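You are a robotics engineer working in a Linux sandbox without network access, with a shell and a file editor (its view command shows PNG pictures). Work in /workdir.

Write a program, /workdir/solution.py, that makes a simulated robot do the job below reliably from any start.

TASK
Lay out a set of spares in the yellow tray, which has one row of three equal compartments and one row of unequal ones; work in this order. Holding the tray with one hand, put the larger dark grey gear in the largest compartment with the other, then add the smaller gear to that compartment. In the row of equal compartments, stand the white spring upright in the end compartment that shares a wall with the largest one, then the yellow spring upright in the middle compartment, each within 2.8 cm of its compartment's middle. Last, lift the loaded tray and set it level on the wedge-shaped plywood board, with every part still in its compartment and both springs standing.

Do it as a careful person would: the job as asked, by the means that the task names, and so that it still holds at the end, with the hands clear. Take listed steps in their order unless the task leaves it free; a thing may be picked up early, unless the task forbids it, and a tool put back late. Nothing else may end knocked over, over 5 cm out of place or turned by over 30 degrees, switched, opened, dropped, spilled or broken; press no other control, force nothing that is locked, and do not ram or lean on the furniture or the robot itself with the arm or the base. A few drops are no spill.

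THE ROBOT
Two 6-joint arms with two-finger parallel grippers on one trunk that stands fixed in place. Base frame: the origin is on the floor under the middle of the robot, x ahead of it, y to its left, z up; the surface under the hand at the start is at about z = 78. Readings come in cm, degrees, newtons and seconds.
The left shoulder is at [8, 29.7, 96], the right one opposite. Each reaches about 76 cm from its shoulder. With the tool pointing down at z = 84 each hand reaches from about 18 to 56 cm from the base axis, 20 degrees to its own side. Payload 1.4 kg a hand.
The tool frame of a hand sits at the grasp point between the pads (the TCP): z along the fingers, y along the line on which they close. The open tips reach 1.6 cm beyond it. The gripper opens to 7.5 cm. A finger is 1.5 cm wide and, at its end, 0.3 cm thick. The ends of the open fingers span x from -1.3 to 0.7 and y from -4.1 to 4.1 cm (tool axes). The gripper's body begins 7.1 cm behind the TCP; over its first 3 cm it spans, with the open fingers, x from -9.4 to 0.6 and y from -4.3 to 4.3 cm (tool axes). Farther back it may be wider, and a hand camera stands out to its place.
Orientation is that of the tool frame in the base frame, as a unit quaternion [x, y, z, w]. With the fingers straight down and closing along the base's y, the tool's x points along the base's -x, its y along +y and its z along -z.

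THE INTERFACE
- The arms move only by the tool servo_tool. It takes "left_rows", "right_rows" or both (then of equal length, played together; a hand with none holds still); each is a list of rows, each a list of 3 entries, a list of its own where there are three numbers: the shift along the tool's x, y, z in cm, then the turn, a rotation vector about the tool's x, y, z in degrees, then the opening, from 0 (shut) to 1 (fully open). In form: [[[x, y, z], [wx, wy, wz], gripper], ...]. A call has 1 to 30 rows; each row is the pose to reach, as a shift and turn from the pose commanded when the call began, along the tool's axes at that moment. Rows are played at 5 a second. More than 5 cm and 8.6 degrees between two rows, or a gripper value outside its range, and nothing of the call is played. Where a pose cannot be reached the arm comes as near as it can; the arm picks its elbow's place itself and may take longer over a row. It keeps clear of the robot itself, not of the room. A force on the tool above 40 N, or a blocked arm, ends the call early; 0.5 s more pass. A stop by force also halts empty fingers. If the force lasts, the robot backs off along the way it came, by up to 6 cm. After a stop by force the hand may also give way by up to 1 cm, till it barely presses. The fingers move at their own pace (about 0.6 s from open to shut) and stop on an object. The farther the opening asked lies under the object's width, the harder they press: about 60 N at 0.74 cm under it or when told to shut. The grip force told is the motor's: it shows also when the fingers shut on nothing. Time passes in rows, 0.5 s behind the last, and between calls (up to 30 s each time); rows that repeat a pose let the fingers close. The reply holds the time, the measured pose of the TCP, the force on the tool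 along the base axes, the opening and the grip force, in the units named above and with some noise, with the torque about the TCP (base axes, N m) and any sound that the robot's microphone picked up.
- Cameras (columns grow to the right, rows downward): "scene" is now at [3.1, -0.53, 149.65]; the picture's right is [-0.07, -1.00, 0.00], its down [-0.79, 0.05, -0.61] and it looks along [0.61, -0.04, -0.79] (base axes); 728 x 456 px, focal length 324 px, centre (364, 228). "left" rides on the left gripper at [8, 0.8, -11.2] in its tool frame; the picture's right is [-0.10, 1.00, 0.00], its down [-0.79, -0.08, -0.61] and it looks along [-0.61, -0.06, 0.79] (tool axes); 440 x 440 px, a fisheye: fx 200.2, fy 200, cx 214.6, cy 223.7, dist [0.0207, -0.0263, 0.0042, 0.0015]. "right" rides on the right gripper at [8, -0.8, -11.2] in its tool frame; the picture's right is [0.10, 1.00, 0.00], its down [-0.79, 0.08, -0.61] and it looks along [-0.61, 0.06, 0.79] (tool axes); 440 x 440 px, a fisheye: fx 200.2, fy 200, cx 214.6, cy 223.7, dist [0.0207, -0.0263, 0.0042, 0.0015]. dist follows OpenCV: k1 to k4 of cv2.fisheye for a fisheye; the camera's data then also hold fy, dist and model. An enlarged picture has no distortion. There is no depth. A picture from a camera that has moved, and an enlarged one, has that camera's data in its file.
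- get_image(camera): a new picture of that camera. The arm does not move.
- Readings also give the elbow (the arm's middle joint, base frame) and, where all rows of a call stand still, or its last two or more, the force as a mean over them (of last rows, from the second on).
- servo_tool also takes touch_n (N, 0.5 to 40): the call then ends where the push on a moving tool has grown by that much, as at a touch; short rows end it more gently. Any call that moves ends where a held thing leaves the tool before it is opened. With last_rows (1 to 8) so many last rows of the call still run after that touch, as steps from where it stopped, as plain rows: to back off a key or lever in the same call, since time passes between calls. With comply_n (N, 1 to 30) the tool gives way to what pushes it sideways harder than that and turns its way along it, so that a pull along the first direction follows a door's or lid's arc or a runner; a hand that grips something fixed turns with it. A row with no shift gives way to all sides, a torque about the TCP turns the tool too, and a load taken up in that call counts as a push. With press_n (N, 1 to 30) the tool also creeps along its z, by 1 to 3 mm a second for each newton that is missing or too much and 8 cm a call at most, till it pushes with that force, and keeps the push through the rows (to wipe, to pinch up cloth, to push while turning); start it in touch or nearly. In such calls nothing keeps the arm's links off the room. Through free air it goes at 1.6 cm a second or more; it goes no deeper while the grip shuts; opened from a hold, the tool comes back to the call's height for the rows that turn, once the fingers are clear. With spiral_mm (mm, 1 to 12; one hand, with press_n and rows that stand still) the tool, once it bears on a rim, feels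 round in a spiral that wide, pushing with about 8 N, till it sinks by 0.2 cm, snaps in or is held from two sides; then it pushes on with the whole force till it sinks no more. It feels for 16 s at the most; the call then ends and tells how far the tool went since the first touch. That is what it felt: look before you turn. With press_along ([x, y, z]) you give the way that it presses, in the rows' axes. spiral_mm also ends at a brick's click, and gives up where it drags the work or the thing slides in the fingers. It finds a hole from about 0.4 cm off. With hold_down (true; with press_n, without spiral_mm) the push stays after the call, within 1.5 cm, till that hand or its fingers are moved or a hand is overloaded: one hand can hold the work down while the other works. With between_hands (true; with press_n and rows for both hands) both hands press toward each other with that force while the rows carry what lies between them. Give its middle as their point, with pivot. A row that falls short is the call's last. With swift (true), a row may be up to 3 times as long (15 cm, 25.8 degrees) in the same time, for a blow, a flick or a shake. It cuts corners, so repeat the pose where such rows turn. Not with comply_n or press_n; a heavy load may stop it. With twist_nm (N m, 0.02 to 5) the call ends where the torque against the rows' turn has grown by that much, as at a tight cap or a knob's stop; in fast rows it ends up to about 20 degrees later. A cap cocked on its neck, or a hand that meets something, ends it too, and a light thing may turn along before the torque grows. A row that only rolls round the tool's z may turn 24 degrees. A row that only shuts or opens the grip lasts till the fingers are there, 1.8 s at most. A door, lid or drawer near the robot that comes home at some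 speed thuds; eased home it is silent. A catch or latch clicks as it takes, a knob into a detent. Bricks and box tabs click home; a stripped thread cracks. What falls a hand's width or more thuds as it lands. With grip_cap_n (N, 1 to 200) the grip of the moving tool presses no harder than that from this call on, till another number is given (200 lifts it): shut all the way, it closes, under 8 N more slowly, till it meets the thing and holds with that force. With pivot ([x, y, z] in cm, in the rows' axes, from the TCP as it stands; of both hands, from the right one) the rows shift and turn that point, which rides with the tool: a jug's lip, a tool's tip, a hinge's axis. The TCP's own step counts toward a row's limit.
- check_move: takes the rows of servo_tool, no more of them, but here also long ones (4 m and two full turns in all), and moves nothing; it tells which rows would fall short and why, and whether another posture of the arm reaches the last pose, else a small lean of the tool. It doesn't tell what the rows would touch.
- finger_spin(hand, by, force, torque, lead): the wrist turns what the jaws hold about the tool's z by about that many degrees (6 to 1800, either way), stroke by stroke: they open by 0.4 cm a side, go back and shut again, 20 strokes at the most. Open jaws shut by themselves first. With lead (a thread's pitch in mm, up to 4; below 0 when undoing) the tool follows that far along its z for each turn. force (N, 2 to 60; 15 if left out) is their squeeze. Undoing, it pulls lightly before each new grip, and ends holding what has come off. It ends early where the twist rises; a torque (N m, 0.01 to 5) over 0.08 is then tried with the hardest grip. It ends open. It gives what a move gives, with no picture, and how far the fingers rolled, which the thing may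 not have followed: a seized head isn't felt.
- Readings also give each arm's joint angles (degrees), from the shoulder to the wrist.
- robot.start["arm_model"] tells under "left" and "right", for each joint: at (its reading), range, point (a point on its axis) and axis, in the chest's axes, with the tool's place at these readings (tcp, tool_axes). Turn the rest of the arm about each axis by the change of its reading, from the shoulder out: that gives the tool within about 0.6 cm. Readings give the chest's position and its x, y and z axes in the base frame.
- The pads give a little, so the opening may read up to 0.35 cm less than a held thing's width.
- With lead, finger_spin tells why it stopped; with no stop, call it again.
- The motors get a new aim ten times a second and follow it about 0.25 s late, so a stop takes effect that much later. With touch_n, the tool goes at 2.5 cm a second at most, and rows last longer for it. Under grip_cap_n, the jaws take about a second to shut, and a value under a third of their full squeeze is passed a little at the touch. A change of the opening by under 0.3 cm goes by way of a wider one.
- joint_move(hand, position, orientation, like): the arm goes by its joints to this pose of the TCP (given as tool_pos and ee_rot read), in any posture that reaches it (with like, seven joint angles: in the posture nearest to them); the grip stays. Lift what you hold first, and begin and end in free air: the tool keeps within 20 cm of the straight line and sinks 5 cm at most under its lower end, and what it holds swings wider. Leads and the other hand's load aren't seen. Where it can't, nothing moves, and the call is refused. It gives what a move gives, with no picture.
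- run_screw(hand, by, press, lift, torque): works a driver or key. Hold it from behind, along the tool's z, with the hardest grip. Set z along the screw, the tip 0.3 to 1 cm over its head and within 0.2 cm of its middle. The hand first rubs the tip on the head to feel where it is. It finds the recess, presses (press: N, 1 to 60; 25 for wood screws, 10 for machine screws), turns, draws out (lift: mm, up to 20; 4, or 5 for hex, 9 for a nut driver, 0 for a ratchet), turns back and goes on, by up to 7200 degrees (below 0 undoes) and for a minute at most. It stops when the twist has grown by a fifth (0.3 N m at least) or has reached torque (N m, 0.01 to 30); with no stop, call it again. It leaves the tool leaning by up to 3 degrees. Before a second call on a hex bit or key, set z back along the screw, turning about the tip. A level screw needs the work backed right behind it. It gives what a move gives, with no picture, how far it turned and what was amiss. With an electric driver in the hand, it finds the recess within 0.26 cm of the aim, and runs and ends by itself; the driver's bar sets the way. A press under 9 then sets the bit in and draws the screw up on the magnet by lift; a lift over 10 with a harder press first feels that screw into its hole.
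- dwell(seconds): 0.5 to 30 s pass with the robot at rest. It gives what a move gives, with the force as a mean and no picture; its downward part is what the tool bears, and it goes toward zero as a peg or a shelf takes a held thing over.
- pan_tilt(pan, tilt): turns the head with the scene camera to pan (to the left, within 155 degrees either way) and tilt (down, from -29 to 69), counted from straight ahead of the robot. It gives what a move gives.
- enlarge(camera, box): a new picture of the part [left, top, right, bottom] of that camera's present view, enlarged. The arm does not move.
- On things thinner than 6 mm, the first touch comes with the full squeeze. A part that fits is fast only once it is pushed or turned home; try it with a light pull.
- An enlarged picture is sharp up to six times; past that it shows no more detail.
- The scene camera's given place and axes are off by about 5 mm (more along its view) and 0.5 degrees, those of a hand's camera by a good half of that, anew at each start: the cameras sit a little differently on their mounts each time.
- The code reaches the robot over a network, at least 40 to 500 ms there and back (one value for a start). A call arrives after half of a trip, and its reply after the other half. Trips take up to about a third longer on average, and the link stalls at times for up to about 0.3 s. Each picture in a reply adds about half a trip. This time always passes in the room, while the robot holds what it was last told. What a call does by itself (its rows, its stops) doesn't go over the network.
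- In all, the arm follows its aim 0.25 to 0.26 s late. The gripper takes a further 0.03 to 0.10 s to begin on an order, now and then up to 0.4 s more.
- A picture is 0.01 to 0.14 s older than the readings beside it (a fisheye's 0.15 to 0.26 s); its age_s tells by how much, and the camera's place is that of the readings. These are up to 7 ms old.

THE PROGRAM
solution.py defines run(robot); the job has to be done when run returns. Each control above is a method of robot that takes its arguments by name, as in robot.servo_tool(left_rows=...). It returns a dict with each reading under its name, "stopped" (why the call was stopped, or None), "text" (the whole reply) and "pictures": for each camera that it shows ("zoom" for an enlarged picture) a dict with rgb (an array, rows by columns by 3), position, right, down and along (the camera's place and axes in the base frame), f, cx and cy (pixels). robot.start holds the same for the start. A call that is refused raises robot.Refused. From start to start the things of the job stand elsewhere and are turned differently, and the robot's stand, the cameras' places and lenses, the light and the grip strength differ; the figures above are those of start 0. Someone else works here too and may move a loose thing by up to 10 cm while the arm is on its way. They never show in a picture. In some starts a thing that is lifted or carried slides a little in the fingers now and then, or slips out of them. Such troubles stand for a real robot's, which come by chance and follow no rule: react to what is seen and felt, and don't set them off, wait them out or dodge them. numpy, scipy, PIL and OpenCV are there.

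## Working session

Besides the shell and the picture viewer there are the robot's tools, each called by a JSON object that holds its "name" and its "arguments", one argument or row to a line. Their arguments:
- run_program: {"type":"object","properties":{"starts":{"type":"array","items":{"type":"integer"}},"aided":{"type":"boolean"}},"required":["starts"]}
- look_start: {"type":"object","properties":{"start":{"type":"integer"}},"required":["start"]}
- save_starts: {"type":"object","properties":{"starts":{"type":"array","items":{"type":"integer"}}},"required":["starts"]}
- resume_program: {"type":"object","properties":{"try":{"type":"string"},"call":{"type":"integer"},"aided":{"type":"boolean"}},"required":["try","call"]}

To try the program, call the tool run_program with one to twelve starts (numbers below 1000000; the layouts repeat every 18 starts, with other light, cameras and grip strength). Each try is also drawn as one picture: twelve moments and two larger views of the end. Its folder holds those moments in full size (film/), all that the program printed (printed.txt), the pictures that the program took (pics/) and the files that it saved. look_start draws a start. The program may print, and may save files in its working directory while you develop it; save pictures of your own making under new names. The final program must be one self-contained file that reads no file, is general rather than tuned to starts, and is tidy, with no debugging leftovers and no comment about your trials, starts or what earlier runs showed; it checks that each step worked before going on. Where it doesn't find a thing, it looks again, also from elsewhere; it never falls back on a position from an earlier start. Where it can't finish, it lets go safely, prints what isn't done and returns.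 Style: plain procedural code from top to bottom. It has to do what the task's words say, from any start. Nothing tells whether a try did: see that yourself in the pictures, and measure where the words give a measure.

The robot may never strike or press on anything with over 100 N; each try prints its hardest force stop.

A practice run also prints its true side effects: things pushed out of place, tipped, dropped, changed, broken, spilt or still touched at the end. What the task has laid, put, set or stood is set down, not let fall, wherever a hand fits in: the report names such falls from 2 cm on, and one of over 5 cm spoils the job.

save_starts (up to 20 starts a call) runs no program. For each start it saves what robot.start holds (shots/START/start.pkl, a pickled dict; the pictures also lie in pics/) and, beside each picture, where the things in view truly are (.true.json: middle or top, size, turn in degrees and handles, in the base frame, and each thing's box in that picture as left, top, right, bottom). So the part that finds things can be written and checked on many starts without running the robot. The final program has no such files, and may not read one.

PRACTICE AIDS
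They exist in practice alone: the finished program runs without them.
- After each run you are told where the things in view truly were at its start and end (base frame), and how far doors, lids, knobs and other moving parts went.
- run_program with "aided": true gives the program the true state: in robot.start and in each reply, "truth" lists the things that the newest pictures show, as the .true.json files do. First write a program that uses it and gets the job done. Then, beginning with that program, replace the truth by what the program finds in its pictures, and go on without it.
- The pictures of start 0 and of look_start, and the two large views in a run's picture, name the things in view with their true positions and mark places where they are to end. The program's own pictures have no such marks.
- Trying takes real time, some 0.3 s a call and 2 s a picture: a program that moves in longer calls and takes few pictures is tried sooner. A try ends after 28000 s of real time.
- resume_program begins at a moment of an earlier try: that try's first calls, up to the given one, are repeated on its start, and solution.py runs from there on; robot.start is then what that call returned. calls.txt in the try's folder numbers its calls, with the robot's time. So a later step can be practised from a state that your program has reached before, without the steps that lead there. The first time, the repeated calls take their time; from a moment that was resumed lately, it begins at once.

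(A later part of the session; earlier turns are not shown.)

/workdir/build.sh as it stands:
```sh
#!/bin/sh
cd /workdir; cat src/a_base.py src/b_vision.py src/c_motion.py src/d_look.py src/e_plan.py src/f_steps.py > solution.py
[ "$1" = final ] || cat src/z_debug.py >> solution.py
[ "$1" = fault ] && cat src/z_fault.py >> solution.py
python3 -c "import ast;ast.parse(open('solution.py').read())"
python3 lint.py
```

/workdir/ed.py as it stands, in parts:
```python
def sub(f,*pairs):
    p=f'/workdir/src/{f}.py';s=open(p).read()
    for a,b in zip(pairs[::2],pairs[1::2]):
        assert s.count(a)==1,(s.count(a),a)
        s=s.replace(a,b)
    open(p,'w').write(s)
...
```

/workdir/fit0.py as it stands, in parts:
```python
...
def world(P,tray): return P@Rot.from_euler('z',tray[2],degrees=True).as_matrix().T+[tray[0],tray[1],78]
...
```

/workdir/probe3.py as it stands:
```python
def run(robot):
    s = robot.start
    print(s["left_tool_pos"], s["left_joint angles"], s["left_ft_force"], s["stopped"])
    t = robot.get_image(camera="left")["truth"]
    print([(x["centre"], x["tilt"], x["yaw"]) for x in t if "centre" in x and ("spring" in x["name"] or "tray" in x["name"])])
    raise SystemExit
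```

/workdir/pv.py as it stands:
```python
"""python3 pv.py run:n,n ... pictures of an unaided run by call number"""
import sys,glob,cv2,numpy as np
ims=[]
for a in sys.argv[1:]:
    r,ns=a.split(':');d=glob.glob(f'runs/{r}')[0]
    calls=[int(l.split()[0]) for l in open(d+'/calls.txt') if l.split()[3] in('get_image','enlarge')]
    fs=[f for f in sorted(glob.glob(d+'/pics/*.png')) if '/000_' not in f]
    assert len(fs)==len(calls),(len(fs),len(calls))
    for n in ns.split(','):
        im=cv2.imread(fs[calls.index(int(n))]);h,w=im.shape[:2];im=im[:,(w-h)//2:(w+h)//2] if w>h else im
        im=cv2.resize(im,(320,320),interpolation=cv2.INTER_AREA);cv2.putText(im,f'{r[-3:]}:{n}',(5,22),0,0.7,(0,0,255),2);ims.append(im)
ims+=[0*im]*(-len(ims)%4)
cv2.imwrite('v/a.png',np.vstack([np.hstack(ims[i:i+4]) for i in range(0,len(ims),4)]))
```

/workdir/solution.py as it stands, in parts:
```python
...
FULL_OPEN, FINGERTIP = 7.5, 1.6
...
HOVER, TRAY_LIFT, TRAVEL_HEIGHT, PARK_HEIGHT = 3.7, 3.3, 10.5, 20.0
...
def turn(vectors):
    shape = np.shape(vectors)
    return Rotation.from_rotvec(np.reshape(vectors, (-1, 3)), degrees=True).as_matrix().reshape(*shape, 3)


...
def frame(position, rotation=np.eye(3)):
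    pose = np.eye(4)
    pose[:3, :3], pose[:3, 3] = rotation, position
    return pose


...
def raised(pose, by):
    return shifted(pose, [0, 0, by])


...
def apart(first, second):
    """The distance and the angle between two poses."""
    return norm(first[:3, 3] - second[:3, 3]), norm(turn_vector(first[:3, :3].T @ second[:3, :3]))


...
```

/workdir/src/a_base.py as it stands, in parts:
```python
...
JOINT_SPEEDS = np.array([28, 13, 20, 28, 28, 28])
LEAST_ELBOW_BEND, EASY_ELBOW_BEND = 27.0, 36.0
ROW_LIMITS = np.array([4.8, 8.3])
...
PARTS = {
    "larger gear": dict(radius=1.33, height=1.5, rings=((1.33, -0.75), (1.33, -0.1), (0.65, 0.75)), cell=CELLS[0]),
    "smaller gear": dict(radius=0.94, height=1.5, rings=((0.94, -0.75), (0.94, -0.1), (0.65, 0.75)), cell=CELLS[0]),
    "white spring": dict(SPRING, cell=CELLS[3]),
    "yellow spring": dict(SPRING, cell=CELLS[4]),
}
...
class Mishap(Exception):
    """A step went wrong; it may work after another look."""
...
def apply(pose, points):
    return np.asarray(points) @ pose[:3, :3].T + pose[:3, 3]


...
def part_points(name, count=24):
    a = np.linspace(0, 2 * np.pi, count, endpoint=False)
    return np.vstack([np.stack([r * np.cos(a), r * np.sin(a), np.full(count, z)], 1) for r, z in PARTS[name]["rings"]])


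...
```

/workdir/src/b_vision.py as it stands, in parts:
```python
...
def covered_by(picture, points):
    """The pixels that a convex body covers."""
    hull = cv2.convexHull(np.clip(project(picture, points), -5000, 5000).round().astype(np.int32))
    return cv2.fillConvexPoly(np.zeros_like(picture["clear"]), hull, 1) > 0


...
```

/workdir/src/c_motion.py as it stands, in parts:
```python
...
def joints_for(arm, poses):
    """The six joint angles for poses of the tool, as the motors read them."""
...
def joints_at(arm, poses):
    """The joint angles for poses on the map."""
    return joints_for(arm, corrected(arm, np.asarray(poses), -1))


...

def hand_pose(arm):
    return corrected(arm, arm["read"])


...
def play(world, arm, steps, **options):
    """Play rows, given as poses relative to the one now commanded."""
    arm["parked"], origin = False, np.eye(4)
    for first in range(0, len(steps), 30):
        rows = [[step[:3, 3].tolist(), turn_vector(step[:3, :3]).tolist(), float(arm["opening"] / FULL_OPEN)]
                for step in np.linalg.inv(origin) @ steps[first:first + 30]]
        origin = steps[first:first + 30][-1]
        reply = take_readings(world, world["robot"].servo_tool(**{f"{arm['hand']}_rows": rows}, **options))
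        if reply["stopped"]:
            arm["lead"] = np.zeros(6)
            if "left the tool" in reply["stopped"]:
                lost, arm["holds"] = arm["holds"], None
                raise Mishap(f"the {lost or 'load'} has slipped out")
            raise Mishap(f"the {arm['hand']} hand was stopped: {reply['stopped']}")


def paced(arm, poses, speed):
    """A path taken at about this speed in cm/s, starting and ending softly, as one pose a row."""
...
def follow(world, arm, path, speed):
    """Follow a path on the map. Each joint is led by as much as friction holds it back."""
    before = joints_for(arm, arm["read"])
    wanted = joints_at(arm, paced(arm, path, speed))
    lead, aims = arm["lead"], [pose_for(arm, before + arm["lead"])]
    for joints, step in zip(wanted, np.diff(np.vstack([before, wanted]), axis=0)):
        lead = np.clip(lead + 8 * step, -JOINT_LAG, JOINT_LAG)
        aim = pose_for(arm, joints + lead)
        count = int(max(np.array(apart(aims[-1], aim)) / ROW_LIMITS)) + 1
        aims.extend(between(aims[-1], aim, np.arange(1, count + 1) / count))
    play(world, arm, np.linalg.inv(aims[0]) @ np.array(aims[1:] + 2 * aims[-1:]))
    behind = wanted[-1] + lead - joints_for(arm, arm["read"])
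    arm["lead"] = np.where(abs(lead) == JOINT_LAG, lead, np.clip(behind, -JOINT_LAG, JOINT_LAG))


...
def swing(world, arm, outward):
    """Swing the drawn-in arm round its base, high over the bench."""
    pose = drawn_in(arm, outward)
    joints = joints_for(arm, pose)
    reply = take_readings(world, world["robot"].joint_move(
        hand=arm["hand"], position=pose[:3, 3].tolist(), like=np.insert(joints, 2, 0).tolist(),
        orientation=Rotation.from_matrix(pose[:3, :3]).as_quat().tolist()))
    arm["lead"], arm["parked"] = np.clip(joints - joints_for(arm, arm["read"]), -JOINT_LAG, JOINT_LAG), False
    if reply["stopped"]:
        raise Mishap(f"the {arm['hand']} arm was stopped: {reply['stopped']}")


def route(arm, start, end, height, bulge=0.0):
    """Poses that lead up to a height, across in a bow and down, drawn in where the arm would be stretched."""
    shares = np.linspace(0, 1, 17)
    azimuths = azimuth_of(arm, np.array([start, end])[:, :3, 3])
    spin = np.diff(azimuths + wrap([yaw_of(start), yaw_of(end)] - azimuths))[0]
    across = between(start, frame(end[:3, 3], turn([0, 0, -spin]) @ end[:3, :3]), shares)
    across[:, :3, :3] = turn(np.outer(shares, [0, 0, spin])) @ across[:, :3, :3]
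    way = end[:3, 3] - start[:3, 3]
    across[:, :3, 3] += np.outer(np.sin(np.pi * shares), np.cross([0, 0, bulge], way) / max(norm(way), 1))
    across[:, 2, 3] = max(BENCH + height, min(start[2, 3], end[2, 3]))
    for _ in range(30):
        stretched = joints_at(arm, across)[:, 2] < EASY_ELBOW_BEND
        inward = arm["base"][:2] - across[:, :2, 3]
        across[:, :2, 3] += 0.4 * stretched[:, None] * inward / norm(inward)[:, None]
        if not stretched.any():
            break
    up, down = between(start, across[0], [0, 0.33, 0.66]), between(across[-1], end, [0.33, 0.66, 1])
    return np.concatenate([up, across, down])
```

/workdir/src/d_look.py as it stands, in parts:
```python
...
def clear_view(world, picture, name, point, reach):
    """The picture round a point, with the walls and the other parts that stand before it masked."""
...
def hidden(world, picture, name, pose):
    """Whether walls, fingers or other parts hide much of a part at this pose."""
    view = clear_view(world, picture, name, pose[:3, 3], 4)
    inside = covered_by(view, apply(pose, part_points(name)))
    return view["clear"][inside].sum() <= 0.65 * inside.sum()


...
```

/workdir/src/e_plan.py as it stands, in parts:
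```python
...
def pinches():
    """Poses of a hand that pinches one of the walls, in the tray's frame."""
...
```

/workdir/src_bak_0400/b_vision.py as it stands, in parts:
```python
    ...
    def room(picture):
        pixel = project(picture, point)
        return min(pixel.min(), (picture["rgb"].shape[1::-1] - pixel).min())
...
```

{"name": "run_program", "arguments": {
  "starts": [700022,700021,700020,700019,700018,700017,700007,7],
  "aided": true
}}

```text
start 700022: the program ran to its end; ended at 44 s after 18 calls; force stops 1, the hardest at 40 N; side effects: none; picture: runs/052_start700022/film.png
truly, at the start (base frame, cm): pinion gear middle [58.9, -23.9, 78.7], turned 107.0 degrees; parts tray middle [48.9, -10.6, 79.5], turned -9.0 degrees; parts tray large compartment top [52.3, -14.4, 78.2], turned -9.0 degrees; pinion gear middle [64.4, 7.8, 78.7], turned -131.0 degrees; shock spring middle [59.9, 16.1, 80.2], turned -77.0 degrees; parts tray top [48.9, -10.6, 78.4], turned -9.0 degrees; shock spring middle [43.3, 6.8, 80.2], turned -152.0 degrees; plywood offcut middle [56.6, -43.1, 78.4], turned 3.0 degrees; insulating tape middle [51.0, 21.9, 78.9], turned -90.0 degrees
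truly, at the end (base frame, cm): pinion gear middle [58.9, -23.9, 78.7], turned 107.0 degrees; parts tray middle [48.9, -10.6, 79.5], turned -9.0 degrees; parts tray large compartment top [52.3, -14.4, 78.2], turned -9.0 degrees; pinion gear middle [64.4, 7.8, 78.7], turned -131.0 degrees; shock spring middle [59.9, 16.1, 80.2], turned -77.0 degrees; parts tray top [48.9, -10.6, 78.4], turned -9.0 degrees; shock spring middle [43.3, 6.8, 80.2], turned -152.0 degrees; plywood offcut middle [56.6, -43.1, 78.4], turned 3.0 degrees; insulating tape middle [51.0, 21.9, 78.9], turned -90.0 degrees; hex driver middle [80.3, -47.0, 79.2], turned -2.0 degrees; hex driver middle [80.0, -50.2, 79.2], turned 1.0 degrees; rear left wheel nut middle [80.0, -22.6, 88.0], turned -90.0 degrees
truly, parts that move: rear left body pad turns from -12 (shut) to 12 (open) degrees: -0 at the start, -0 to -0 on the way, -0 at the end; front left body pad turns from -12 (shut) to 12 (open) degrees: -0 at the start, -0 to -0 on the way, -0 at the end
right 37/9 34/9 27/10 22/5 22/6 17/2 17/1
left 38/9 34/10 26/12 27/14STOP

start 700021: the program ran to its end; ended at 50 s after 21 calls; force stops 0; side effects: none; picture: runs/052_start700021/film.png
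truly, at the start (base frame, cm): pinion gear middle [45.9, -19.6, 78.7], turned -100.0 degrees; parts tray middle [59.6, -15.0, 79.5], turned 65.0 degrees; parts tray large compartment top [64.1, -12.8, 78.2], turned 65.0 degrees; pinion gear middle [49.3, 12.0, 78.7], turned -85.0 degrees; shock spring middle [49.6, 3.0, 80.2], turned 51.0 degrees; parts tray top [59.6, -15.0, 78.4], turned 65.0 degrees; shock spring middle [43.3, -0.3, 80.2], turned 172.0 degrees; plywood offcut middle [52.0, -48.1, 78.4], turned 74.0 degrees; insulating tape middle [51.0, 26.5, 78.9], turned -90.0 degrees
truly, at the end (base frame, cm): pinion gear middle [45.9, -19.6, 78.7], turned -100.0 degrees; parts tray middle [59.6, -15.0, 79.5], turned 65.0 degrees; parts tray large compartment top [64.1, -12.8, 78.2], turned 65.0 degrees; pinion gear middle [49.3, 12.0, 78.7], turned -85.0 degrees; shock spring middle [49.6, 3.0, 80.2], turned 51.0 degrees; parts tray top [59.6, -15.0, 78.4], turned 65.0 degrees; shock spring middle [43.3, -0.3, 80.2], turned 172.0 degrees; plywood offcut middle [52.0, -48.1, 78.4], turned 74.0 degrees; insulating tape middle [51.0, 26.5, 78.9], turned -90.0 degrees; hex driver middle [80.3, -42.0, 79.2], turned -2.0 degrees; hex driver middle [80.0, -45.2, 79.2], turned 1.0 degrees; hex driver middle [79.7, -48.4, 79.2], turned 4.0 degrees
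truly, parts that move: rear left body pad turns from -12 (shut) to 12 (open) degrees: -0 at the start, -0 to -0 on the way, -0 at the end; front left body pad turns from -12 (shut) to 12 (open) degrees: -0 at the start, -0 to -0 on the way, -0 at the end; front left steering knuckle turns from -18 (shut) to 18 (open) degrees: 0 at the start, 0 to 0 on the way, 0 at the end
right 37/8 32/1 22/1 18/1 18/1 18/2 16/2
left 38/7 34/6 27/2 19/1 19/1 18/5 17/4

start 700020: the program ran to its end; ended at 48 s after 21 calls; force stops 0; side effects: none; picture: runs/052_start700020/film.png
truly, at the start (base frame, cm): pinion gear middle [34.6, 7.9, 78.7], turned 13.0 degrees; parts tray middle [54.1, 19.7, 79.5], turned -151.0 degrees; parts tray large compartment top [49.1, 20.6, 78.2], turned -151.0 degrees; pinion gear middle [56.3, 34.3, 78.7], turned -122.0 degrees; shock spring middle [50.5, 37.4, 80.2], turned 88.0 degrees; parts tray top [54.1, 19.7, 78.4], turned -151.0 degrees; shock spring middle [40.5, 41.3, 80.2], turned -156.0 degrees; plywood offcut middle [41.5, -21.9, 78.4], turned 19.0 degrees; insulating tape middle [46.0, 49.7, 78.9], turned -90.0 degrees
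truly, at the end (base frame, cm): pinion gear middle [34.6, 7.9, 78.7], turned 13.0 degrees; parts tray middle [54.1, 19.7, 79.5], turned -151.0 degrees; parts tray large compartment top [49.1, 20.6, 78.2], turned -151.0 degrees; pinion gear middle [56.3, 34.3, 78.7], turned -122.0 degrees; shock spring middle [50.5, 37.4, 80.2], turned 88.0 degrees; parts tray top [54.1, 19.7, 78.4], turned -151.0 degrees; shock spring middle [40.5, 41.3, 80.2], turned -156.0 degrees; plywood offcut middle [41.5, -21.9, 78.4], turned 19.0 degrees; insulating tape middle [46.0, 49.7, 78.9], turned -90.0 degrees; hex driver middle [75.3, -42.0, 79.2], turned -2.0 degrees; hex driver middle [75.0, -45.2, 79.2], turned 1.0 degrees; hex driver middle [74.7, -48.4, 79.2], turned 4.0 degrees; rear left wheel nut middle [75.0, -17.6, 88.0], turned -90.0 degrees; front left wheel nut middle [75.0, 15.4, 88.0], turned -90.0 degrees; rear left body pad middle [80.0, -23.4, 95.5], turned to -0.0 degrees (shut -12.0, open 12.0); wheel wrench middle [71.0, -56.0, 79.3], turned -6.0 degrees
truly, parts that move: rear left body pad turns from -12 (shut) to 12 (open) degrees: -0 at the start, -0 to -0 on the way, -0 at the end; front left steering knuckle turns from -18 (shut) to 18 (open) degrees: 0 at the start, 0 to 0 on the way, 0 at the end
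right 38/8 34/11 28/10 22/37 19/8 19/8 16/4
left 40/5 37/7 33/7 27/8 21/2 18/4 18/4

start 700019: the program ran to its end; ended at 44 s after 18 calls; force stops 1, the hardest at 40 N; side effects: none; picture: runs/052_start700019/film.png
truly, at the start (base frame, cm): pinion gear middle [55.4, -1.4, 78.7], turned -86.0 degrees; parts tray middle [43.0, 16.0, 79.5], turned 5.0 degrees; parts tray large compartment top [47.1, 13.1, 78.2], turned 5.0 degrees; pinion gear middle [59.3, 34.4, 78.7], turned -153.0 degrees; shock spring middle [55.1, 35.2, 80.2], turned 31.0 degrees; parts tray top [43.0, 16.0, 78.4], turned 5.0 degrees; shock spring middle [53.4, 30.4, 80.2], turned 48.0 degrees; plywood offcut middle [46.6, -26.3, 78.4], turned -7.0 degrees; insulating tape middle [46.0, 45.1, 78.9], turned -90.0 degrees
truly, at the end (base frame, cm): pinion gear middle [55.4, -1.4, 78.7], turned -86.0 degrees; parts tray middle [43.0, 16.0, 79.5], turned 5.0 degrees; parts tray large compartment top [47.1, 13.1, 78.2], turned 5.0 degrees; pinion gear middle [59.3, 34.4, 78.7], turned -153.0 degrees; shock spring middle [55.1, 35.2, 80.2], turned 31.0 degrees; parts tray top [43.0, 16.0, 78.4], turned 5.0 degrees; shock spring middle [53.4, 30.4, 80.2], turned 48.0 degrees; plywood offcut middle [46.6, -26.3, 78.4], turned -7.0 degrees; insulating tape middle [46.0, 45.1, 78.9], turned -90.0 degrees; hex driver middle [75.3, -42.0, 79.2], turned -2.0 degrees; hex driver middle [75.0, -45.2, 79.2], turned 1.0 degrees; hex driver middle [74.7, -48.4, 79.2], turned 4.0 degrees; rear left wheel nut middle [75.0, -17.6, 88.0], turned -90.0 degrees; front left wheel nut middle [75.0, 15.4, 88.0], turned -90.0 degrees; wheel wrench middle [71.0, -56.0, 79.3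], turned -6.0 degrees; rear left body pad middle [80.0, -23.4, 95.5], turned to -0.0 degrees (shut -12.0, open 12.0)
truly, parts that move: rear left body pad turns from -12 (shut) to 12 (open) degrees: -0 at the start, -0 to -0 on the way, -0 at the end; front left body pad turns from -12 (shut) to 12 (open) degrees: -0 at the start, -0 to -0 on the way, -0 at the end; front left steering knuckle turns from -18 (shut) to 18 (open) degrees: 0 at the start, 0 to 0 on the way, 0 at the end
right 36/8 31/10 26/29 26/9STOP
left 32/14 25/4 17/3 17/3 17/3 16/4 16/2

start 700018: the program ran to its end; ended at 45 s after 21 calls; force stops 0; side effects: none; picture: runs/052_start700018/film.png
truly, at the start (base frame, cm): pinion gear middle [37.3, -19.0, 78.7], turned -57.0 degrees; parts tray middle [45.5, 2.4, 79.5], turned 132.0 degrees; parts tray large compartment top [45.3, 7.4, 78.2], turned 132.0 degrees; pinion gear middle [58.6, 27.6, 78.7], turned -7.0 degrees; shock spring middle [55.7, 20.3, 80.2], turned 141.0 degrees; parts tray top [45.5, 2.4, 78.4], turned 132.0 degrees; shock spring middle [45.5, 16.0, 80.2], turned -78.0 degrees; plywood offcut middle [52.9, -33.4, 78.4], turned -171.0 degrees; insulating tape middle [46.0, 37.4, 78.9], turned -90.0 degrees
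truly, at the end (base frame, cm): pinion gear middle [37.3, -19.0, 78.7], turned -57.0 degrees; parts tray middle [45.5, 2.4, 79.5], turned 132.0 degrees; parts tray large compartment top [45.3, 7.4, 78.2], turned 132.0 degrees; pinion gear middle [58.6, 27.6, 78.7], turned -7.0 degrees; shock spring middle [55.7, 20.3, 80.2], turned 141.0 degrees; parts tray top [45.5, 2.4, 78.4], turned 132.0 degrees; shock spring middle [45.5, 16.0, 80.2], turned -78.0 degrees; plywood offcut middle [52.9, -33.4, 78.4], turned -171.0 degrees; insulating tape middle [46.0, 37.4, 78.9], turned -90.0 degrees; hex driver middle [75.0, -40.2, 79.2], turned 1.0 degrees; hex driver middle [75.3, -37.0, 79.2], turned -2.0 degrees; hex driver middle [74.7, -43.4, 79.2], turned 4.0 degrees; front left wheel nut middle [75.0, 20.4, 88.0], turned -90.0 degrees; wheel wrench middle [71.0, -51.0, 79.3], turned -6.0 degrees; front left wheel middle [77.2, 20.4, 88.0], turned -90.0 degrees; front left tyre warmer middle [77.2, 20.4, 87.9], turned -90.0 degrees
truly, parts that move: rear left body pad turns from -12 (shut) to 12 (open) degrees: -0 at the start, -0 to -0 on the way, -0 at the end
right 32/7 25/2 18/5 16/4 15/3 15/2 15/3
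left 37/9 33/8 27/8 21/11 21/13 21/12 18/9

start 700017: the program ran to its end; ended at 43 s after 21 calls; force stops 0; side effects: none; picture: runs/052_start700017/film.png
truly, at the start (base frame, cm): pinion gear middle [60.9, -17.6, 78.7], turned 7.0 degrees; parts tray middle [56.5, -3.1, 79.5], turned -129.0 degrees; parts tray large compartment top [51.6, -4.1, 78.2], turned -129.0 degrees; pinion gear middle [47.7, 18.2, 78.7], turned -117.0 degrees; shock spring middle [62.5, 28.2, 80.2], turned -32.0 degrees; parts tray top [56.5, -3.1, 78.4], turned -129.0 degrees; shock spring middle [47.2, 23.3, 80.2], turned -99.0 degrees; plywood offcut middle [57.9, -37.0, 78.4], turned -95.0 degrees; insulating tape middle [56.0, 32.3, 78.9], turned -90.0 degrees
truly, at the end (base frame, cm): pinion gear middle [60.9, -17.6, 78.7], turned 7.0 degrees; parts tray middle [56.5, -3.1, 79.5], turned -129.0 degrees; parts tray large compartment top [51.6, -4.1, 78.2], turned -129.0 degrees; pinion gear middle [47.7, 18.2, 78.7], turned -117.0 degrees; shock spring middle [62.5, 28.2, 80.2], turned -32.0 degrees; parts tray top [56.5, -3.1, 78.4], turned -129.0 degrees; shock spring middle [47.2, 23.3, 80.2], turned -99.0 degrees; plywood offcut middle [57.9, -37.0, 78.4], turned -95.0 degrees; insulating tape middle [56.0, 32.3, 78.9], turned -90.0 degrees
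truly, parts that move: front left steering knuckle turns from -18 (shut) to 18 (open) degrees: 0 at the start, 0 to 0 on the way, 0 at the end
right 36/4 31/6 23/2 19/4 19/4 17/6 17/4
left 38/7 35/6 29/5 18/2 18/1 18/4 18/3

start 700007: the program ran to its end; ended at 45 s after 18 calls; force stops 1, the hardest at 40 N; side effects: none; picture: runs/052_start700007/film.png
truly, at the start (base frame, cm): pinion gear middle [51.0, -15.0, 78.7], turned -90.0 degrees; parts tray middle [53.8, -2.5, 79.5], turned 22.0 degrees; parts tray large compartment top [58.6, -4.1, 78.2], turned 22.0 degrees; pinion gear middle [62.4, 36.0, 78.7], turned 128.0 degrees; shock spring middle [54.9, 13.2, 80.2], turned -54.0 degrees; parts tray top [53.8, -2.5, 78.4], turned 22.0 degrees; shock spring middle [46.8, 27.0, 80.2], turned 51.0 degrees; plywood offcut middle [58.0, -34.5, 78.4], turned 158.0 degrees; insulating tape middle [56.0, 35.3, 78.9], turned -90.0 degrees
truly, at the end (base frame, cm): pinion gear middle [51.0, -15.0, 78.7], turned -90.0 degrees; parts tray middle [53.8, -2.5, 79.5], turned 22.0 degrees; parts tray large compartment top [58.6, -4.1, 78.2], turned 22.0 degrees; pinion gear middle [62.4, 36.0, 78.7], turned 128.0 degrees; shock spring middle [54.9, 13.2, 80.2], turned -54.0 degrees; parts tray top [53.8, -2.5, 78.4], turned 22.0 degrees; shock spring middle [46.8, 27.0, 80.2], turned 51.0 degrees; plywood offcut middle [58.0, -34.5, 78.4], turned 158.0 degrees; insulating tape middle [56.0, 35.3, 78.9], turned -90.0 degrees
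truly, parts that move: front left steering knuckle turns from -18 (shut) to 18 (open) degrees: 0 at the start, 0 to 0 on the way, 0 at the end
right 37/9 32/10 26/17 29/7STOP
left 35/8 28/7 17/2 16/1 15/1 16/1 17/2

start 7: the program ran to its end; ended at 42 s after 21 calls; force stops 0; side effects: none; picture: runs/052_start7/film.png
truly, at the start (base frame, cm): pinion gear middle [46.6, -2.3, 78.7], turned -65.0 degrees; parts tray middle [57.5, 0.9, 79.5], turned -80.0 degrees; parts tray large compartment top [55.0, -3.5, 78.2], turned -80.0 degrees; pinion gear middle [52.6, 23.3, 78.7], turned -171.0 degrees; shock spring middle [52.5, 34.5, 80.2], turned 178.0 degrees; parts tray top [57.5, 0.9, 78.4], turned -80.0 degrees; shock spring middle [49.7, 18.1, 80.2], turned -29.0 degrees; plywood offcut middle [42.7, -29.9, 78.4], turned -137.0 degrees; insulating tape middle [46.0, 42.3, 78.9], turned -90.0 degrees
truly, at the end (base frame, cm): pinion gear middle [46.6, -2.3, 78.7], turned -65.0 degrees; parts tray middle [57.5, 0.9, 79.5], turned -80.0 degrees; parts tray large compartment top [55.0, -3.5, 78.2], turned -80.0 degrees; pinion gear middle [52.6, 23.3, 78.7], turned -171.0 degrees; shock spring middle [52.5, 34.5, 80.2], turned 178.0 degrees; parts tray top [57.5, 0.9, 78.4], turned -80.0 degrees; shock spring middle [49.7, 18.1, 80.2], turned -29.0 degrees; plywood offcut middle [42.7, -29.9, 78.4], turned -137.0 degrees; insulating tape middle [46.0, 42.3, 78.9], turned -90.0 degrees; hex driver middle [75.3, -42.0, 79.2], turned -2.0 degrees; hex driver middle [75.0, -45.2, 79.2], turned 1.0 degrees; hex driver middle [74.7, -48.4, 79.2], turned 4.0 degrees; front left wheel nut middle [75.0, 15.4, 88.0], turned -90.0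 degrees; wheel wrench middle [71.0, -56.0, 79.3], turned -6.0 degrees; rear left wheel middle [77.2, -17.6, 88.0], turned -90.0 degrees; rear left tyre warmer middle [77.2, -17.6, 87.9], turned -90.0 degrees
right 32/3 26/3 17/5 18/4 18/5 17/5 17/4
left 40/9 36/14 31/8 23/8 20/4 20/1 20/3
```

```bash
cd /workdir && awk '$4!="servo_tool"{printf "%s %s %s | ", $1,$2,$4} END{print ""}' runs/046_start700025/calls.txt | sed 's/get_image/g/g; s/enlarge/e/g; s/joint_move/J/g' | cut -c1-1800
```

```text
1 1.3 pan_tilt | 2 1.6 g | 3 3.9 J | 4 5.5 J | 5 5.9 e | 6 6.4 e | 7 6.9 e | 8 7.4 e | 9 8.0 e | 10 14.9 J | 12 19.5 e | 13 20.0 g | 15 26.4 J | 16 28.2 J | 18 32.0 e | 19 32.5 g | 20 34.7 dwell | 21 35.1 g | 23 41.6 J | 24 43.4 J | 27 51.9 g | 30 56.7 g | 32 59.0 g | 34 61.6 g | 36 64.5 g | 38 67.0 g | 40 72.4 g | 42 78.0 g | 43 78.7 e | 45 81.7 g | 49 89.5 g | 52 100.9 J | 53 102.7 J | 55 107.6 g | 56 109.8 dwell | 57 110.1 g | 58 110.7 e | 61 115.4 g | 62 116.0 e | 66 123.7 g | 68 129.0 g | 69 131.1 dwell | 70 131.4 g | 75 140.2 g | 76 140.9 e | 78 148.5 g | 79 150.6 dwell | 80 150.9 g | 81 151.6 e | 85 162.0 J | 86 162.4 e | 87 162.9 e | 88 163.4 e | 89 164.1 e | 90 171.0 J | 92 176.8 g | 95 181.6 g | 97 183.8 g | 99 186.4 g | 101 189.4 g | 103 191.7 g | 105 197.3 g | 106 199.6 dwell | 107 200.0 g | 108 200.7 e | 110 203.7 g | 111 206.0 dwell | 112 206.3 g | 116 213.5 g | 118 219.2 g | 119 221.4 dwell | 120 221.8 g | 123 226.5 g | 125 228.9 g | 126 231.7 J | 128 237.1 g | 129 237.7 e | 132 242.6 g | 133 243.2 e | 137 251.3 g | 139 254.7 g | 143 262.1 g | 144 262.7 e | 146 268.8 g | 147 269.6 e | 150 274.2 g | 151 274.9 e | 155 287.5 J | 161 303.3 J | 162 303.7 e | 163 304.1 e | 164 304.6 e | 165 305.2 e | 166 313.3 J | 168 319.3 g | 171 323.9 g | 173 326.3 g | 174 328.6 J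 | 176 335.2 g | 177 336.0 e | 180 340.5 g | 181 341.2 e | 185 353.8 J | 192 371.1 J | 193 371.4 e | 194 371.9 e | 195 372.4 e | 196 373.1 e | 197 383.3 J | 199 389.3 g | 202 393.8 g | 204 396.1 g | 205 398.6 J | 207 405.1 g | 208 405.9 e | 211 410.5 g | 212 411.2 e | 216 423.8 J | 222 439.5 J | 223 439.8 e | 224 440.3 e | 225 440.8 e | 226 441.6 e | 227 451.9 J | 230 460.3 g | 231 461.2 e | 234 465.7 g | 235 466.4 e | 239 474.7 g | 244 483.7 g | 245 484.5 e | 248 494.9 J | 249 496.6 J | 251 502.6 g
```

```bash
cd /workdir && python3 pv.py 046_start700025:146,147,150,151,176,177,180,181,208,212,231,235
```

```text
(no output)
```

View /workdir/v/a.png

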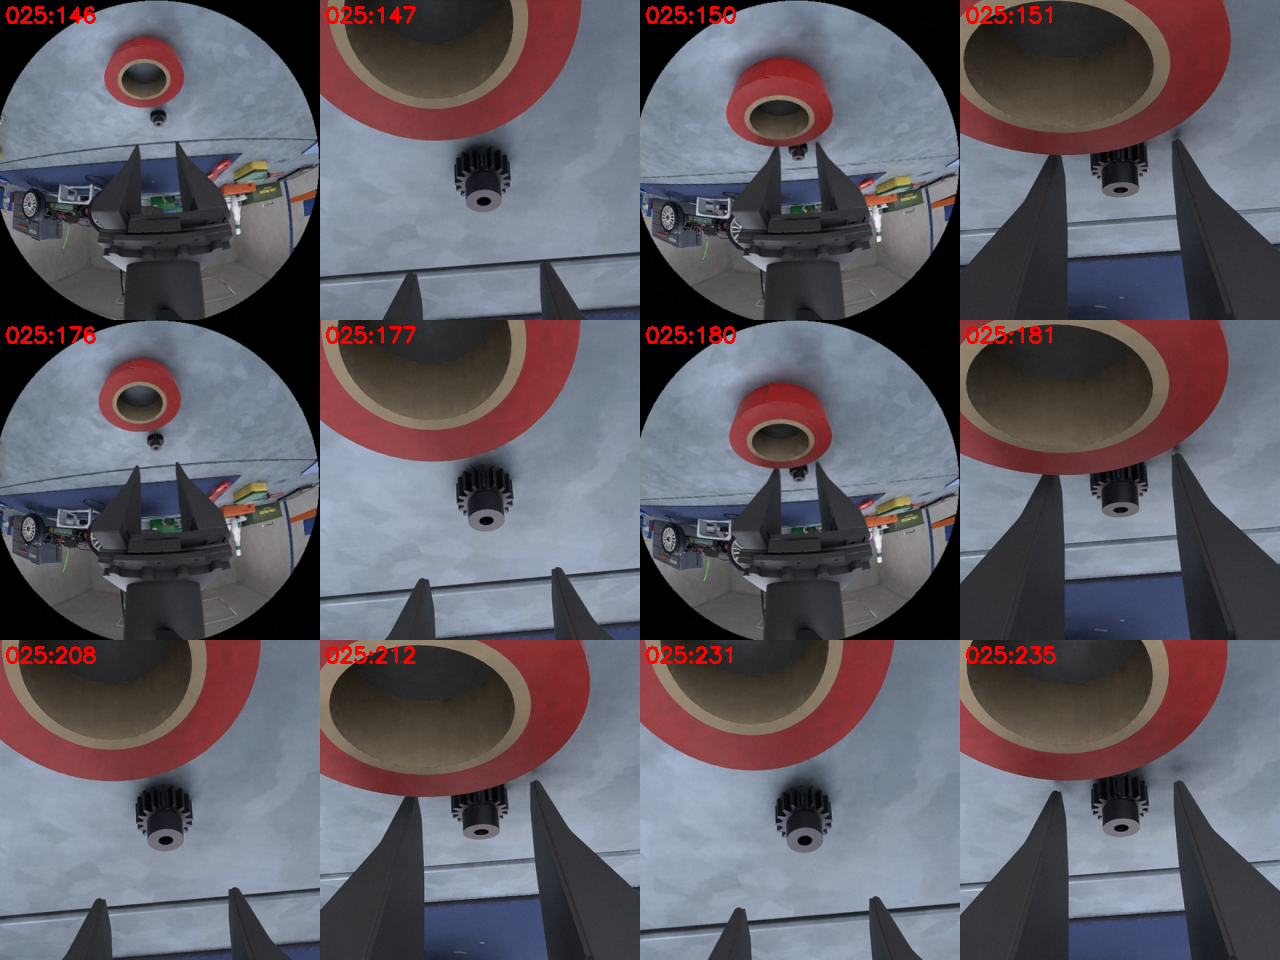

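```bash
cd /workdir && cat ed.py && grep -n "def distance_from" -A6 src/b_vision.py && grep -n "def on_map" -A6 src/b_vision.py && python3 - <<'E'
from ed import *
sub('a_base','LEAST_ELBOW_BEND, EASY_ELBOW_BEND = 27.0, 36.0','LEAST_ELBOW_BEND = 35.0')
sub('c_motion','''        stretched = joints_at(arm, across)[:, 2] < EASY_ELBOW_BEND
''','''        stretched = elbow_room(arm, joints_at(arm, across)) < 5
''')
sub('c_motion','''def hand_pose(arm):
''','''def elbow_room(arm, joints):
    """How many degrees the elbow may still straighten."""
    return joints[..., 2] - arm["limits"][2, 0]


def hand_pose(arm):
''')
sub('c_motion','''                raise Mishap(f"the {lost or 'load'} has slipped out")
''','''                raise Mishap(f"the {lost or 'load'} has slipped out")
            if elbow_room(arm, joints_for(arm, arm["read"])) < 3:  # it may have met its stop: keep it more bent
                arm["limits"][2, 0] += 6
''')
sub('c_motion','''    """Follow a path on the map. Each joint is led by as much as friction holds it back."""
    before = joints_for(arm, arm["read"])
    wanted = joints_at(arm, paced(arm, path, speed))
''','''    """Follow a path on the map, falling short of it rather than straighten the elbow too far.

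    Each joint is led by as much as friction holds it back.
    """
    before = joints_for(arm, arm["read"])
    wanted = joints_at(arm, paced(arm, path, speed))
    wanted += np.outer(np.minimum(elbow_room(arm, wanted), 0), [0, 0.5, -1, 0.5, 0, 0])
''')
sub('d_look','''    """Whether walls, fingers or other parts hide much of a part at this pose."""
    view = clear_view(world, picture, name, pose[:3, 3], 4)
    inside = covered_by(view, apply(pose, part_points(name)))
    return view["clear"][inside].sum() <= 0.65 * inside.sum()
''','''    """Whether walls, fingers, other parts or clutter hide much of a part at this pose."""
    view = clear_view(world, picture, name, pose[:3, 3], 4)
    inside = covered_by(view, apply(pose, part_points(name)))
    sight = np.linspace(pose[:3, 3], picture["pose"][:3, 3], 40)
    return view["clear"][inside].sum() <= 0.65 * inside.sum() or room(world, sight, ["tray", *PARTS]).min() < 0.1
''')
E
./build.sh; awk 'length>120' src/[a-f]_*.py; cat offall.sh; sed -n 1,60p off.py
```

```text
def sub(f,*pairs):
    p=f'/workdir/src/{f}.py';s=open(p).read()
    for a,b in zip(pairs[::2],pairs[1::2]):
        assert s.count(a)==1,(s.count(a),a)
        s=s.replace(a,b)
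    open(p,'w').write(s)
def fn(f,text,after=None):
    """replace (or insert after `after`) the top-level function(s) in text"""
    import re
    p=f'/workdir/src/{f}.py';s=open(p).read()
    def where(name):
        a=s.find(f'\ndef {name}(')
        if a<0: return None
        m=re.search(r'\n\n\n(?=\S)',s[a+1:]);return a+1,(a+1+m.start() if m else len(s.rstrip('\n')))
    for t in re.split(r'\n\n\n(?=def )',text.strip('\n')):
        name=re.match(r'def (\w+)',t).group(1);w=where(name)
        if w: s=s[:w[0]]+t+s[w[1]:]
        else:
            w=where(after);s=s[:w[1]]+'\n\n\n'+t+s[w[1]:]
        after=name
    open(p,'w').write(s)
def rm(f,name):
    import re
    p=f'/workdir/src/{f}.py';s=open(p).read();a=s.index(f'\ndef {name}(');m=re.search(r'\n\n\n(?=\S)',s[a+1:])
    open(p,'w').write(s[:a+1]+s[a+1+m.end():] if m else s[:a-1])
def mvfn(f,name,g,before):
    import re
    s=open(f'/workdir/src/{f}.py').read();a=s.index(f'\ndef {name}(')+1;m=re.search(r'\n\n\n(?=\S)',s[a:]);t=(s[a:a+m.start()] if m else s[a:]).rstrip('\n')
    rm(f,name);sub(g,f'\ndef {before}(','\n'+t+f'\n\n\ndef {before}(')
130:def distance_from(mask):
131-    """Each map cell's distance from the mask; below zero inside it."""
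132-    return (ndimage.distance_transform_edt(~mask) - ndimage.distance_transform_edt(mask)) / MAP_SCALE
133-
134-
135-def white_balance(picture, where):
136-    """Gains for red, green and blue that take out a camera's colour cast, judged by these cells of the bench top."""
124:def on_map(layer, points):
125-    rows = np.clip(((points[..., 0] - MAP_X[0]) * MAP_SCALE + 0.5).astype(int), 0, len(MAP_X) - 1)
126-    columns = np.clip(((points[..., 1] - MAP_Y[0]) * MAP_SCALE + 0.5).astype(int), 0, len(MAP_Y) - 1)
127-    return layer[rows, columns]
128-
129-
130-def distance_from(mask):
(python3 off.py $1 0 1 2 3 4 5 6 7 8 > v/o1 2>&1 & python3 off.py $1 9 10 11 12 13 14 15 16 17 > v/o2 2>&1; wait); cat v/o1 v/o2
"""offline planning test with an ideal robot: python3 off.py seed layouts..."""
import os;os.environ['OMP_NUM_THREADS']='1';os.environ['OPENBLAS_NUM_THREADS']='1'
from lg import *;import json,sys,time
code(globals())
EDGE={0:32,1:37,2:37,3:37,4:37,5:42,6:32,7:32,8:32}
def things(s):
    d={}
    for c in ['scene','left','right']:
        for t in json.load(open(f'shots/{s}/pics/000_{c}.true.json'))['things']:
            if 'centre' in t: d[t['name'],tuple(t['centre'])]=t
    return list(d.values())
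BOARD=np.array([(-6.8,-11.8,0),(6.8,-5,0),(-.2,12.1,0),(-5.7,5.8,0)])
def make(s,seed):
    st=pickle.load(open(f'shots/{s}/start.pkl','rb'));T=things(s);rng=np.random.default_rng(seed*100+s)
    w=dict(parts={},earlier={},failed=[],**{h:new_arm(st,h) for h in SIDE})
    wh=[t['centre'][0] for t in T if t['name'].endswith('left wheel')];wr=[t['centre'][0] for t in T if 'wrench' in t['name']]
    w['edge']=EDGE.get(s) or (wh[0]-45.2 if wh else wr[0]-39 if wr else 32)
    cl=MAP[...,0]>w['edge']+33;sp=list(rng.permutation(SPRINGS))
    for t in T:
        c=t['centre']
        if t['name']=='parts tray': w['tray']=level_frame(*c[:2],t['yaw'])
        if 'plywood' in t['name']: w['board']=apply(level_frame(*c[:2],t['yaw']),BOARD)[:,:2]
        if 'tape' in t['name']: cl|=norm(MAP[...,:2]-c[:2]-[.6,.6])<3.8
        if 'gear' in t['name']: n=GEARS[t['size'][0]<2.3];w['parts'][n]=resting(n,[*c[:2],BENCH])
        if 'spring' in t['name']: n=str(sp.pop());w['parts'][n]=resting(n,[*c[:2],BENCH])
    w['clutter']=distance_from(cl);note=''
    if seed:
        n=list(PARTS)[rng.integers(2 if seed>=100 else 0,4)]
        if seed>=100:
            for _ in range(99):
                p=w['parts'][n][:3,3]+turn([0,0,rng.uniform(0,360)])[:,0]*rng.uniform(0,9);p[2]=BENCH;q=resting(n,p,rng.uniform(0,360),90);c=apply(q,[[0,0,-2],[0,0,0],[0,0,2]])
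                if room(w,c,[n]).min()>.8 and outside_tray(w['tray'],p)>0 and outside_board(w['board'],p)>2 and p[0]>w['edge']+2: break
            w['fall']=n,q;note=f'{n[0]}{p[:2].round()}{yaw_of(q):.0f}'
    if 0<seed<100:
        for _ in range(99):
            p=w['parts'][n][:3,3]+turn([0,0,rng.uniform(0,360)])[:,0]*rng.uniform(5,10);p[2]=BENCH
            if room(w,p+[0,0,.5],[n,'tray'])>2.5 and outside_tray(w['tray'],p)>2.5 and outside_board(w['board'],p)>2 and p[0]>w['edge']+2: break
        fall=n in SPRINGS and seed%2==0
        w['parts'][n]=resting(n,p,rng.uniform(0,360),90*fall);note=f'{n}{p[:2].round()}'+'L'*fall
    for h in SIDE: w[h].update(read=drawn_in(w[h],75),width=7.5,parked=True)
    return w,note
OUT=[]
def follow(w,arm,poses,speed):
    poses=paced(arm,poses,speed);j=joint_room(arm,joints_at(arm,poses)).min()
    if j<-3: OUT.append(f'!joint{j:.0f}')
    o=other_arm(w,arm)
    g=arm_gaps(arm,np.array(poses),o,o['read'][None]).min()
    if g<0: OUT.append(f'!gap{g:.1f}')
    arm.update(read=poses[-1],parked=False)
    if not arm['holds']: arm['width']=arm['opening']
def swing(w,arm,az): arm.update(read=drawn_in(arm,az),parked=False)
def set_fingers(w,arm,o,force=0): arm.update(opening=o,width=o or 2)
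def hand_look(w,arm): return None
def head_look(*a): return None
def see_held_tray(*a): return None
def look_at_part(*a): return None
def refit_board(p,c): return c
def see_part(w,p,n,*a): return w['parts'][n],1
def see_tray(w,p,*a): return np.eye(4)
tl=lambda p:np.degrees(np.arctan2(-p[2,0],-p[2,2]))
```

{"name": "run_program", "arguments": {
  "starts": [700025],
  "aided": true
}}

```text
start 700025: the program ran to its end; ended at 385 s after 208 calls; force stops 0; side effects: none; picture: runs/053_start700025/film.png
truly, at the start (base frame, cm): pinion gear middle [51.0, -15.0, 78.7], turned -90.0 degrees; parts tray middle [53.8, -2.5, 79.5], turned 22.0 degrees; parts tray large compartment top [58.6, -4.1, 78.2], turned 22.0 degrees; pinion gear middle [62.4, 36.0, 78.7], turned 128.0 degrees; shock spring middle [54.9, 13.2, 80.2], turned -54.0 degrees; parts tray top [53.8, -2.5, 78.4], turned 22.0 degrees; shock spring middle [46.8, 27.0, 80.2], turned 51.0 degrees; plywood offcut middle [58.0, -34.5, 78.4], turned 158.0 degrees; insulating tape middle [56.0, 35.3, 78.9], turned -90.0 degrees
truly, at the end (base frame, cm): pinion gear middle [60.6, -28.6, 79.9], turned -131.0 degrees; parts tray middle [57.3, -34.3, 80.3], turned 90.0 degrees; parts tray large compartment top [60.5, -30.4, 79.0], turned 90.0 degrees; pinion gear middle [60.2, -32.8, 79.9], turned 42.0 degrees; shock spring middle [54.3, -29.1, 81.4], turned -99.0 degrees; parts tray top [57.3, -34.3, 79.2], turned 90.0 degrees; shock spring middle [54.1, -34.4, 81.4], turned -11.0 degrees; plywood offcut middle [58.0, -34.5, 78.4], turned 158.0 degrees
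truly, parts that move: front left steering knuckle turns from -18 (shut) to 18 (open) degrees: 0 at the start, 0 to 0 on the way, 0 at the end; motor fan rotor turns from 0 (shut) to 360 (open) degrees: 0 at the start, 0 to 0 on the way, 0 at the end; left battery strap turns from 0 (shut) to 100 (open) degrees: -0 at the start, -0 to -0 on the way, -0 at the end; front left wheel hub turns from 0 (shut) to 360 (open) degrees: -0 at the start, -0 to -0 on the way, -0 at the end; rear left wheel hub turns from 0 (shut) to 360 (open) degrees: 0 at the start, 0 to 0 on the way, 0 at the end; rear left body pad turns from -12 (shut) to 12 (open) degrees: -0 at the start, -0 to -0 on the way, -0 at the end
Done: the loaded tray stands on the board.
```

```bash
cd /workdir && timeout 570 sh offall.sh 0 | cut -c1-190; ./build.sh; cat >> solution.py <<'E'
LEAST_ELBOW_BEND = 23.0
_rc = reach_costs
def reach_costs(arm, poses):
    b = joints_at(arm, raised(np.asarray(poses), HOVER))[..., 2]
    return _rc(arm, poses) + (3 * ((b > 26) | (arm['hand'] == 'left')) * (np.asarray(poses)[..., 1, 3] > -15) if arm['limits'][2, 0] < 24 else 0)
E
```

```text
0  Tl(49,4,120;5,-0,t8) Ll[t15 r0.5 g2] Sl[t35 r0.4 d2.0 g2] Wl[t15 r0.6] Yl[t15 r0.6] Tr(42,-21,150;-5,-2,t31) 11s
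1  Tr(51,-8,80;-3,4,t20) Lr[t15 @43,6] Ll[t35 r0.4 g3] Sl[t30 r0.2 d0.6 g3] Wr[t20 r0.6] Yr[t25 r0.7] Tr(52,-47,10;-5,-3,t20) 6s
2  Tr(48,-4,120;5,0,t20) Lr[t35 @48,12] Ll[t15 r0.5 g2] Sl[t35 r0.5 d2.0 g2] Wl[t15 r0.7] Yl[t25 r0.7] Tr(57,-43,130;-5,6,t20) 8s
3  Tr(48,-4,140;5,-0,t8) Lr[t25 @43,12] Ll[t15 r0.2 g2] Sl[t35 r0.3 d2.0 g2] Wl[t20 r0.8] Yl[t25 r0.8] Tr(55,-46,80;-5,-2,t31) 10s
4  Tl(48,8,120;0,-3,t20) Ll[t15 @43,21] Ll[t15 r0.5 g2] Sl[t35 r0.4 d2.0 g2] Wl[t30 r0.7] Yl[t20 r0.7] Tr(48,-24,80;-5,-2,t31) 15s
5  Tl(50,0,100;3,4,t31) Lr[t35 @48,15] Ll[t20 r0.2 g3] Sl[t35 r0.3 d2.0 g1] Wl[t20 r0.7] Yl[t20 r0.7] Tr(57,-35,90;-5,-2,t31) 7s
6  Tl(49,12,120;0,-3,t8) Ll[t25 r0.3 g3] Sl[t40 r0.3 d2.0 g2] Wl[t20 r0.7] Yl[t15 r0.6] Tr(50,-14,120;-8,4,t31) 7s
7  Tl(49,8,160;0,-4,t31) Lr[t30 @38,18] Ll[t15 r0.2 g2] Sl[t35 r0.3 d2.0 g1] Wl[t10 r0.8] Yl[t15 r0.8] Tr(43,-31,150;-4,6,t31) 14s
8  Tl(49,4,120;5,-0,t8) Ll[t20 r0.5 g3] Sl[t35 r0.4 d2.0 g2] Wl[t15 r0.6] Yl[t15 r0.6] Tr(43,-21,130;-5,-2,t31) 7s
9  Tl(43,-4,120;6,-0,t20) Lr[t35 @56,0] Ll[t20 r0.5 g3] Sl[t35 r0.4 d2.0 g2] Wl[t15 r0.7] Yl[t15 r0.7] Tr(55,-27,70;-5,-3,t20) 9s
10  Ll[t15 @40,21] Ll[t25 r0.4 g3] Sl[t15 r0.1 d1.1 g2] Wl[t10 r0.5] Yl[t10 r0.7] Tr(51,-13,60;-6,6,t20) 13s
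11  Tl(46,12,40;-3,-6,t20) Ll[t15 @43,27] Ll[t5 r0.3 g2] Sl[t30 r0.5 d2.0 g2] Wl[t15 r0.6] Yl[t15 r0.6] Tr(50,-29,10;-3,-6,t31) 18s
12  Tr(43,0,80;-3,-6,t31) Ll[t35 @56,3] Ll[t20 r0.3 g2] Sl[t35 r0.3 d2.0 g2] Wl[t15 r0.6] Yl[t15 r0.6] Tr(46,-36,110;-5,-3,t8) 12s
13  Tl(46,0,120;6,-0,t31) Lr[t25 @38,12] Ll[t15 r0.5 g2] Sl[t35 r0.4 d2.0 g2] Wl[t15 r0.7] Yl[t15 r0.7] Tr(56,-31,110;-5,-2,t31) 12s
14  Tl(40,4,100;-3,3,t8) Ll[t25 @53,6] Ll[t20 r0.2 g2] Sl[t40 r0.3 d2.0 g3] Wl[t15 r0.7] Yl[t25 r0.7] Tr(44,-33,130;-5,-3,t8) 13s
15  Tr(46,0,140;6,-0,t20) Lr[t30 @40,15] Ll[t15 r0.2 g2] Sl[t35 r0.3 d2.0 g2] Wl[t15 r0.8] Yl[t30 r0.8] Tr(58,-38,90;-5,-2,t31) 11s
16  Lr[t25 @38,15] Ll[t15 r0.4 g2] Sl[t35 r0.3 d2.0 g2] Wl[t15 r0.7] Yl[t15 r0.8] Tr(52,-34,110;-5,-2,t31) 12s
17  Tl(46,8,120;0,-3,t8) Ll[t30 @56,18] Ll[t15 r0.5 g2] Sl[t35 r0.4 d2.0 g2] Wl[t10 r0.7] Yl[t15 r0.6] Tr(47,-26,120;-5,-2,t31) 10s
```

{"name": "resume_program", "arguments": {
  "try": "046_start700025",
  "call": 323,
  "aided": true
}}

```text
start 700025: the program ran to its end; ended at 749 s after 59 calls; force stops 0; side effects: none; picture: runs/054_start700025/film.png
truly, at the start (base frame, cm): pinion gear middle [51.0, -15.0, 78.7], turned -90.0 degrees; parts tray middle [53.8, -2.5, 79.5], turned 22.0 degrees; parts tray large compartment top [58.6, -4.1, 78.2], turned 22.0 degrees; pinion gear middle [62.4, 36.0, 78.7], turned 128.0 degrees; shock spring middle [54.9, 13.2, 80.2], turned -54.0 degrees; parts tray top [53.8, -2.5, 78.4], turned 22.0 degrees; shock spring middle [46.8, 27.0, 80.2], turned 51.0 degrees; plywood offcut middle [58.0, -34.5, 78.4], turned 158.0 degrees; insulating tape middle [56.0, 35.3, 78.9], turned -90.0 degrees
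truly, at the end (base frame, cm): pinion gear middle [60.4, -29.2, 79.9], turned -141.0 degrees; parts tray middle [57.3, -34.3, 80.3], turned 90.0 degrees; parts tray large compartment top [60.5, -30.4, 79.0], turned 90.0 degrees; pinion gear middle [60.2, -32.8, 79.9], turned 33.0 degrees; shock spring middle [54.3, -29.1, 81.4], turned -115.0 degrees; parts tray top [57.3, -34.3, 79.2], turned 90.0 degrees; shock spring middle [54.0, -34.9, 81.4], turned -21.0 degrees; plywood offcut middle [58.0, -34.5, 78.4], turned 158.0 degrees
truly, parts that move: front left steering knuckle turns from -18 (shut) to 18 (open) degrees: 0 at the start, 0 to 0 on the way, 0 at the end; motor fan rotor turns from 0 (shut) to 360 (open) degrees: 0 at the start, 0 to 0 on the way, 0 at the end; rear left body pad turns from -12 (shut) to 12 (open) degrees: -0 at the start, -0 to -0 on the way, -0 at the end; left battery strap turns from 0 (shut) to 100 (open) degrees: -0 at the start, -0 to -0 on the way, -0 at the end; rear left wheel hub turns from 0 (shut) to 360 (open) degrees: 0 at the start, 0 to 0 on the way, 0 at the end
Done: the loaded tray stands on the board.
```

```bash
cd /workdir && ./build.sh; cat >> solution.py <<'E'
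LEAST_ELBOW_BEND = 27.0
_ptm = plan_tray_move
def plan_tray_move(world, *a):
    plan = _ptm(world, *a)
    arm = world['right']
    if arm['limits'][2, 0] < 28:
        want = frame([59.13, -0.75, 80.9], Rotation.from_quat([-0.385, 0.883, 0.111, 0.246]).as_matrix())
        g = min(pinches(), key=lambda g: np.dot(apart(world['tray'] @ g, want), [1, 0.2]))
        g = g @ frame([0,0,FINGERTIP]) @ frame([0,0,0],turn([0,1.5,0])) @ frame([0,0,-FINGERTIP])
        print('forced', joints_at(arm, [world['tray'] @ g, raised(world['tray'] @ g, 3.3)])[:, 2])
        return arm, g, plan[2]
    return plan
E
```

```text
(no output)
```

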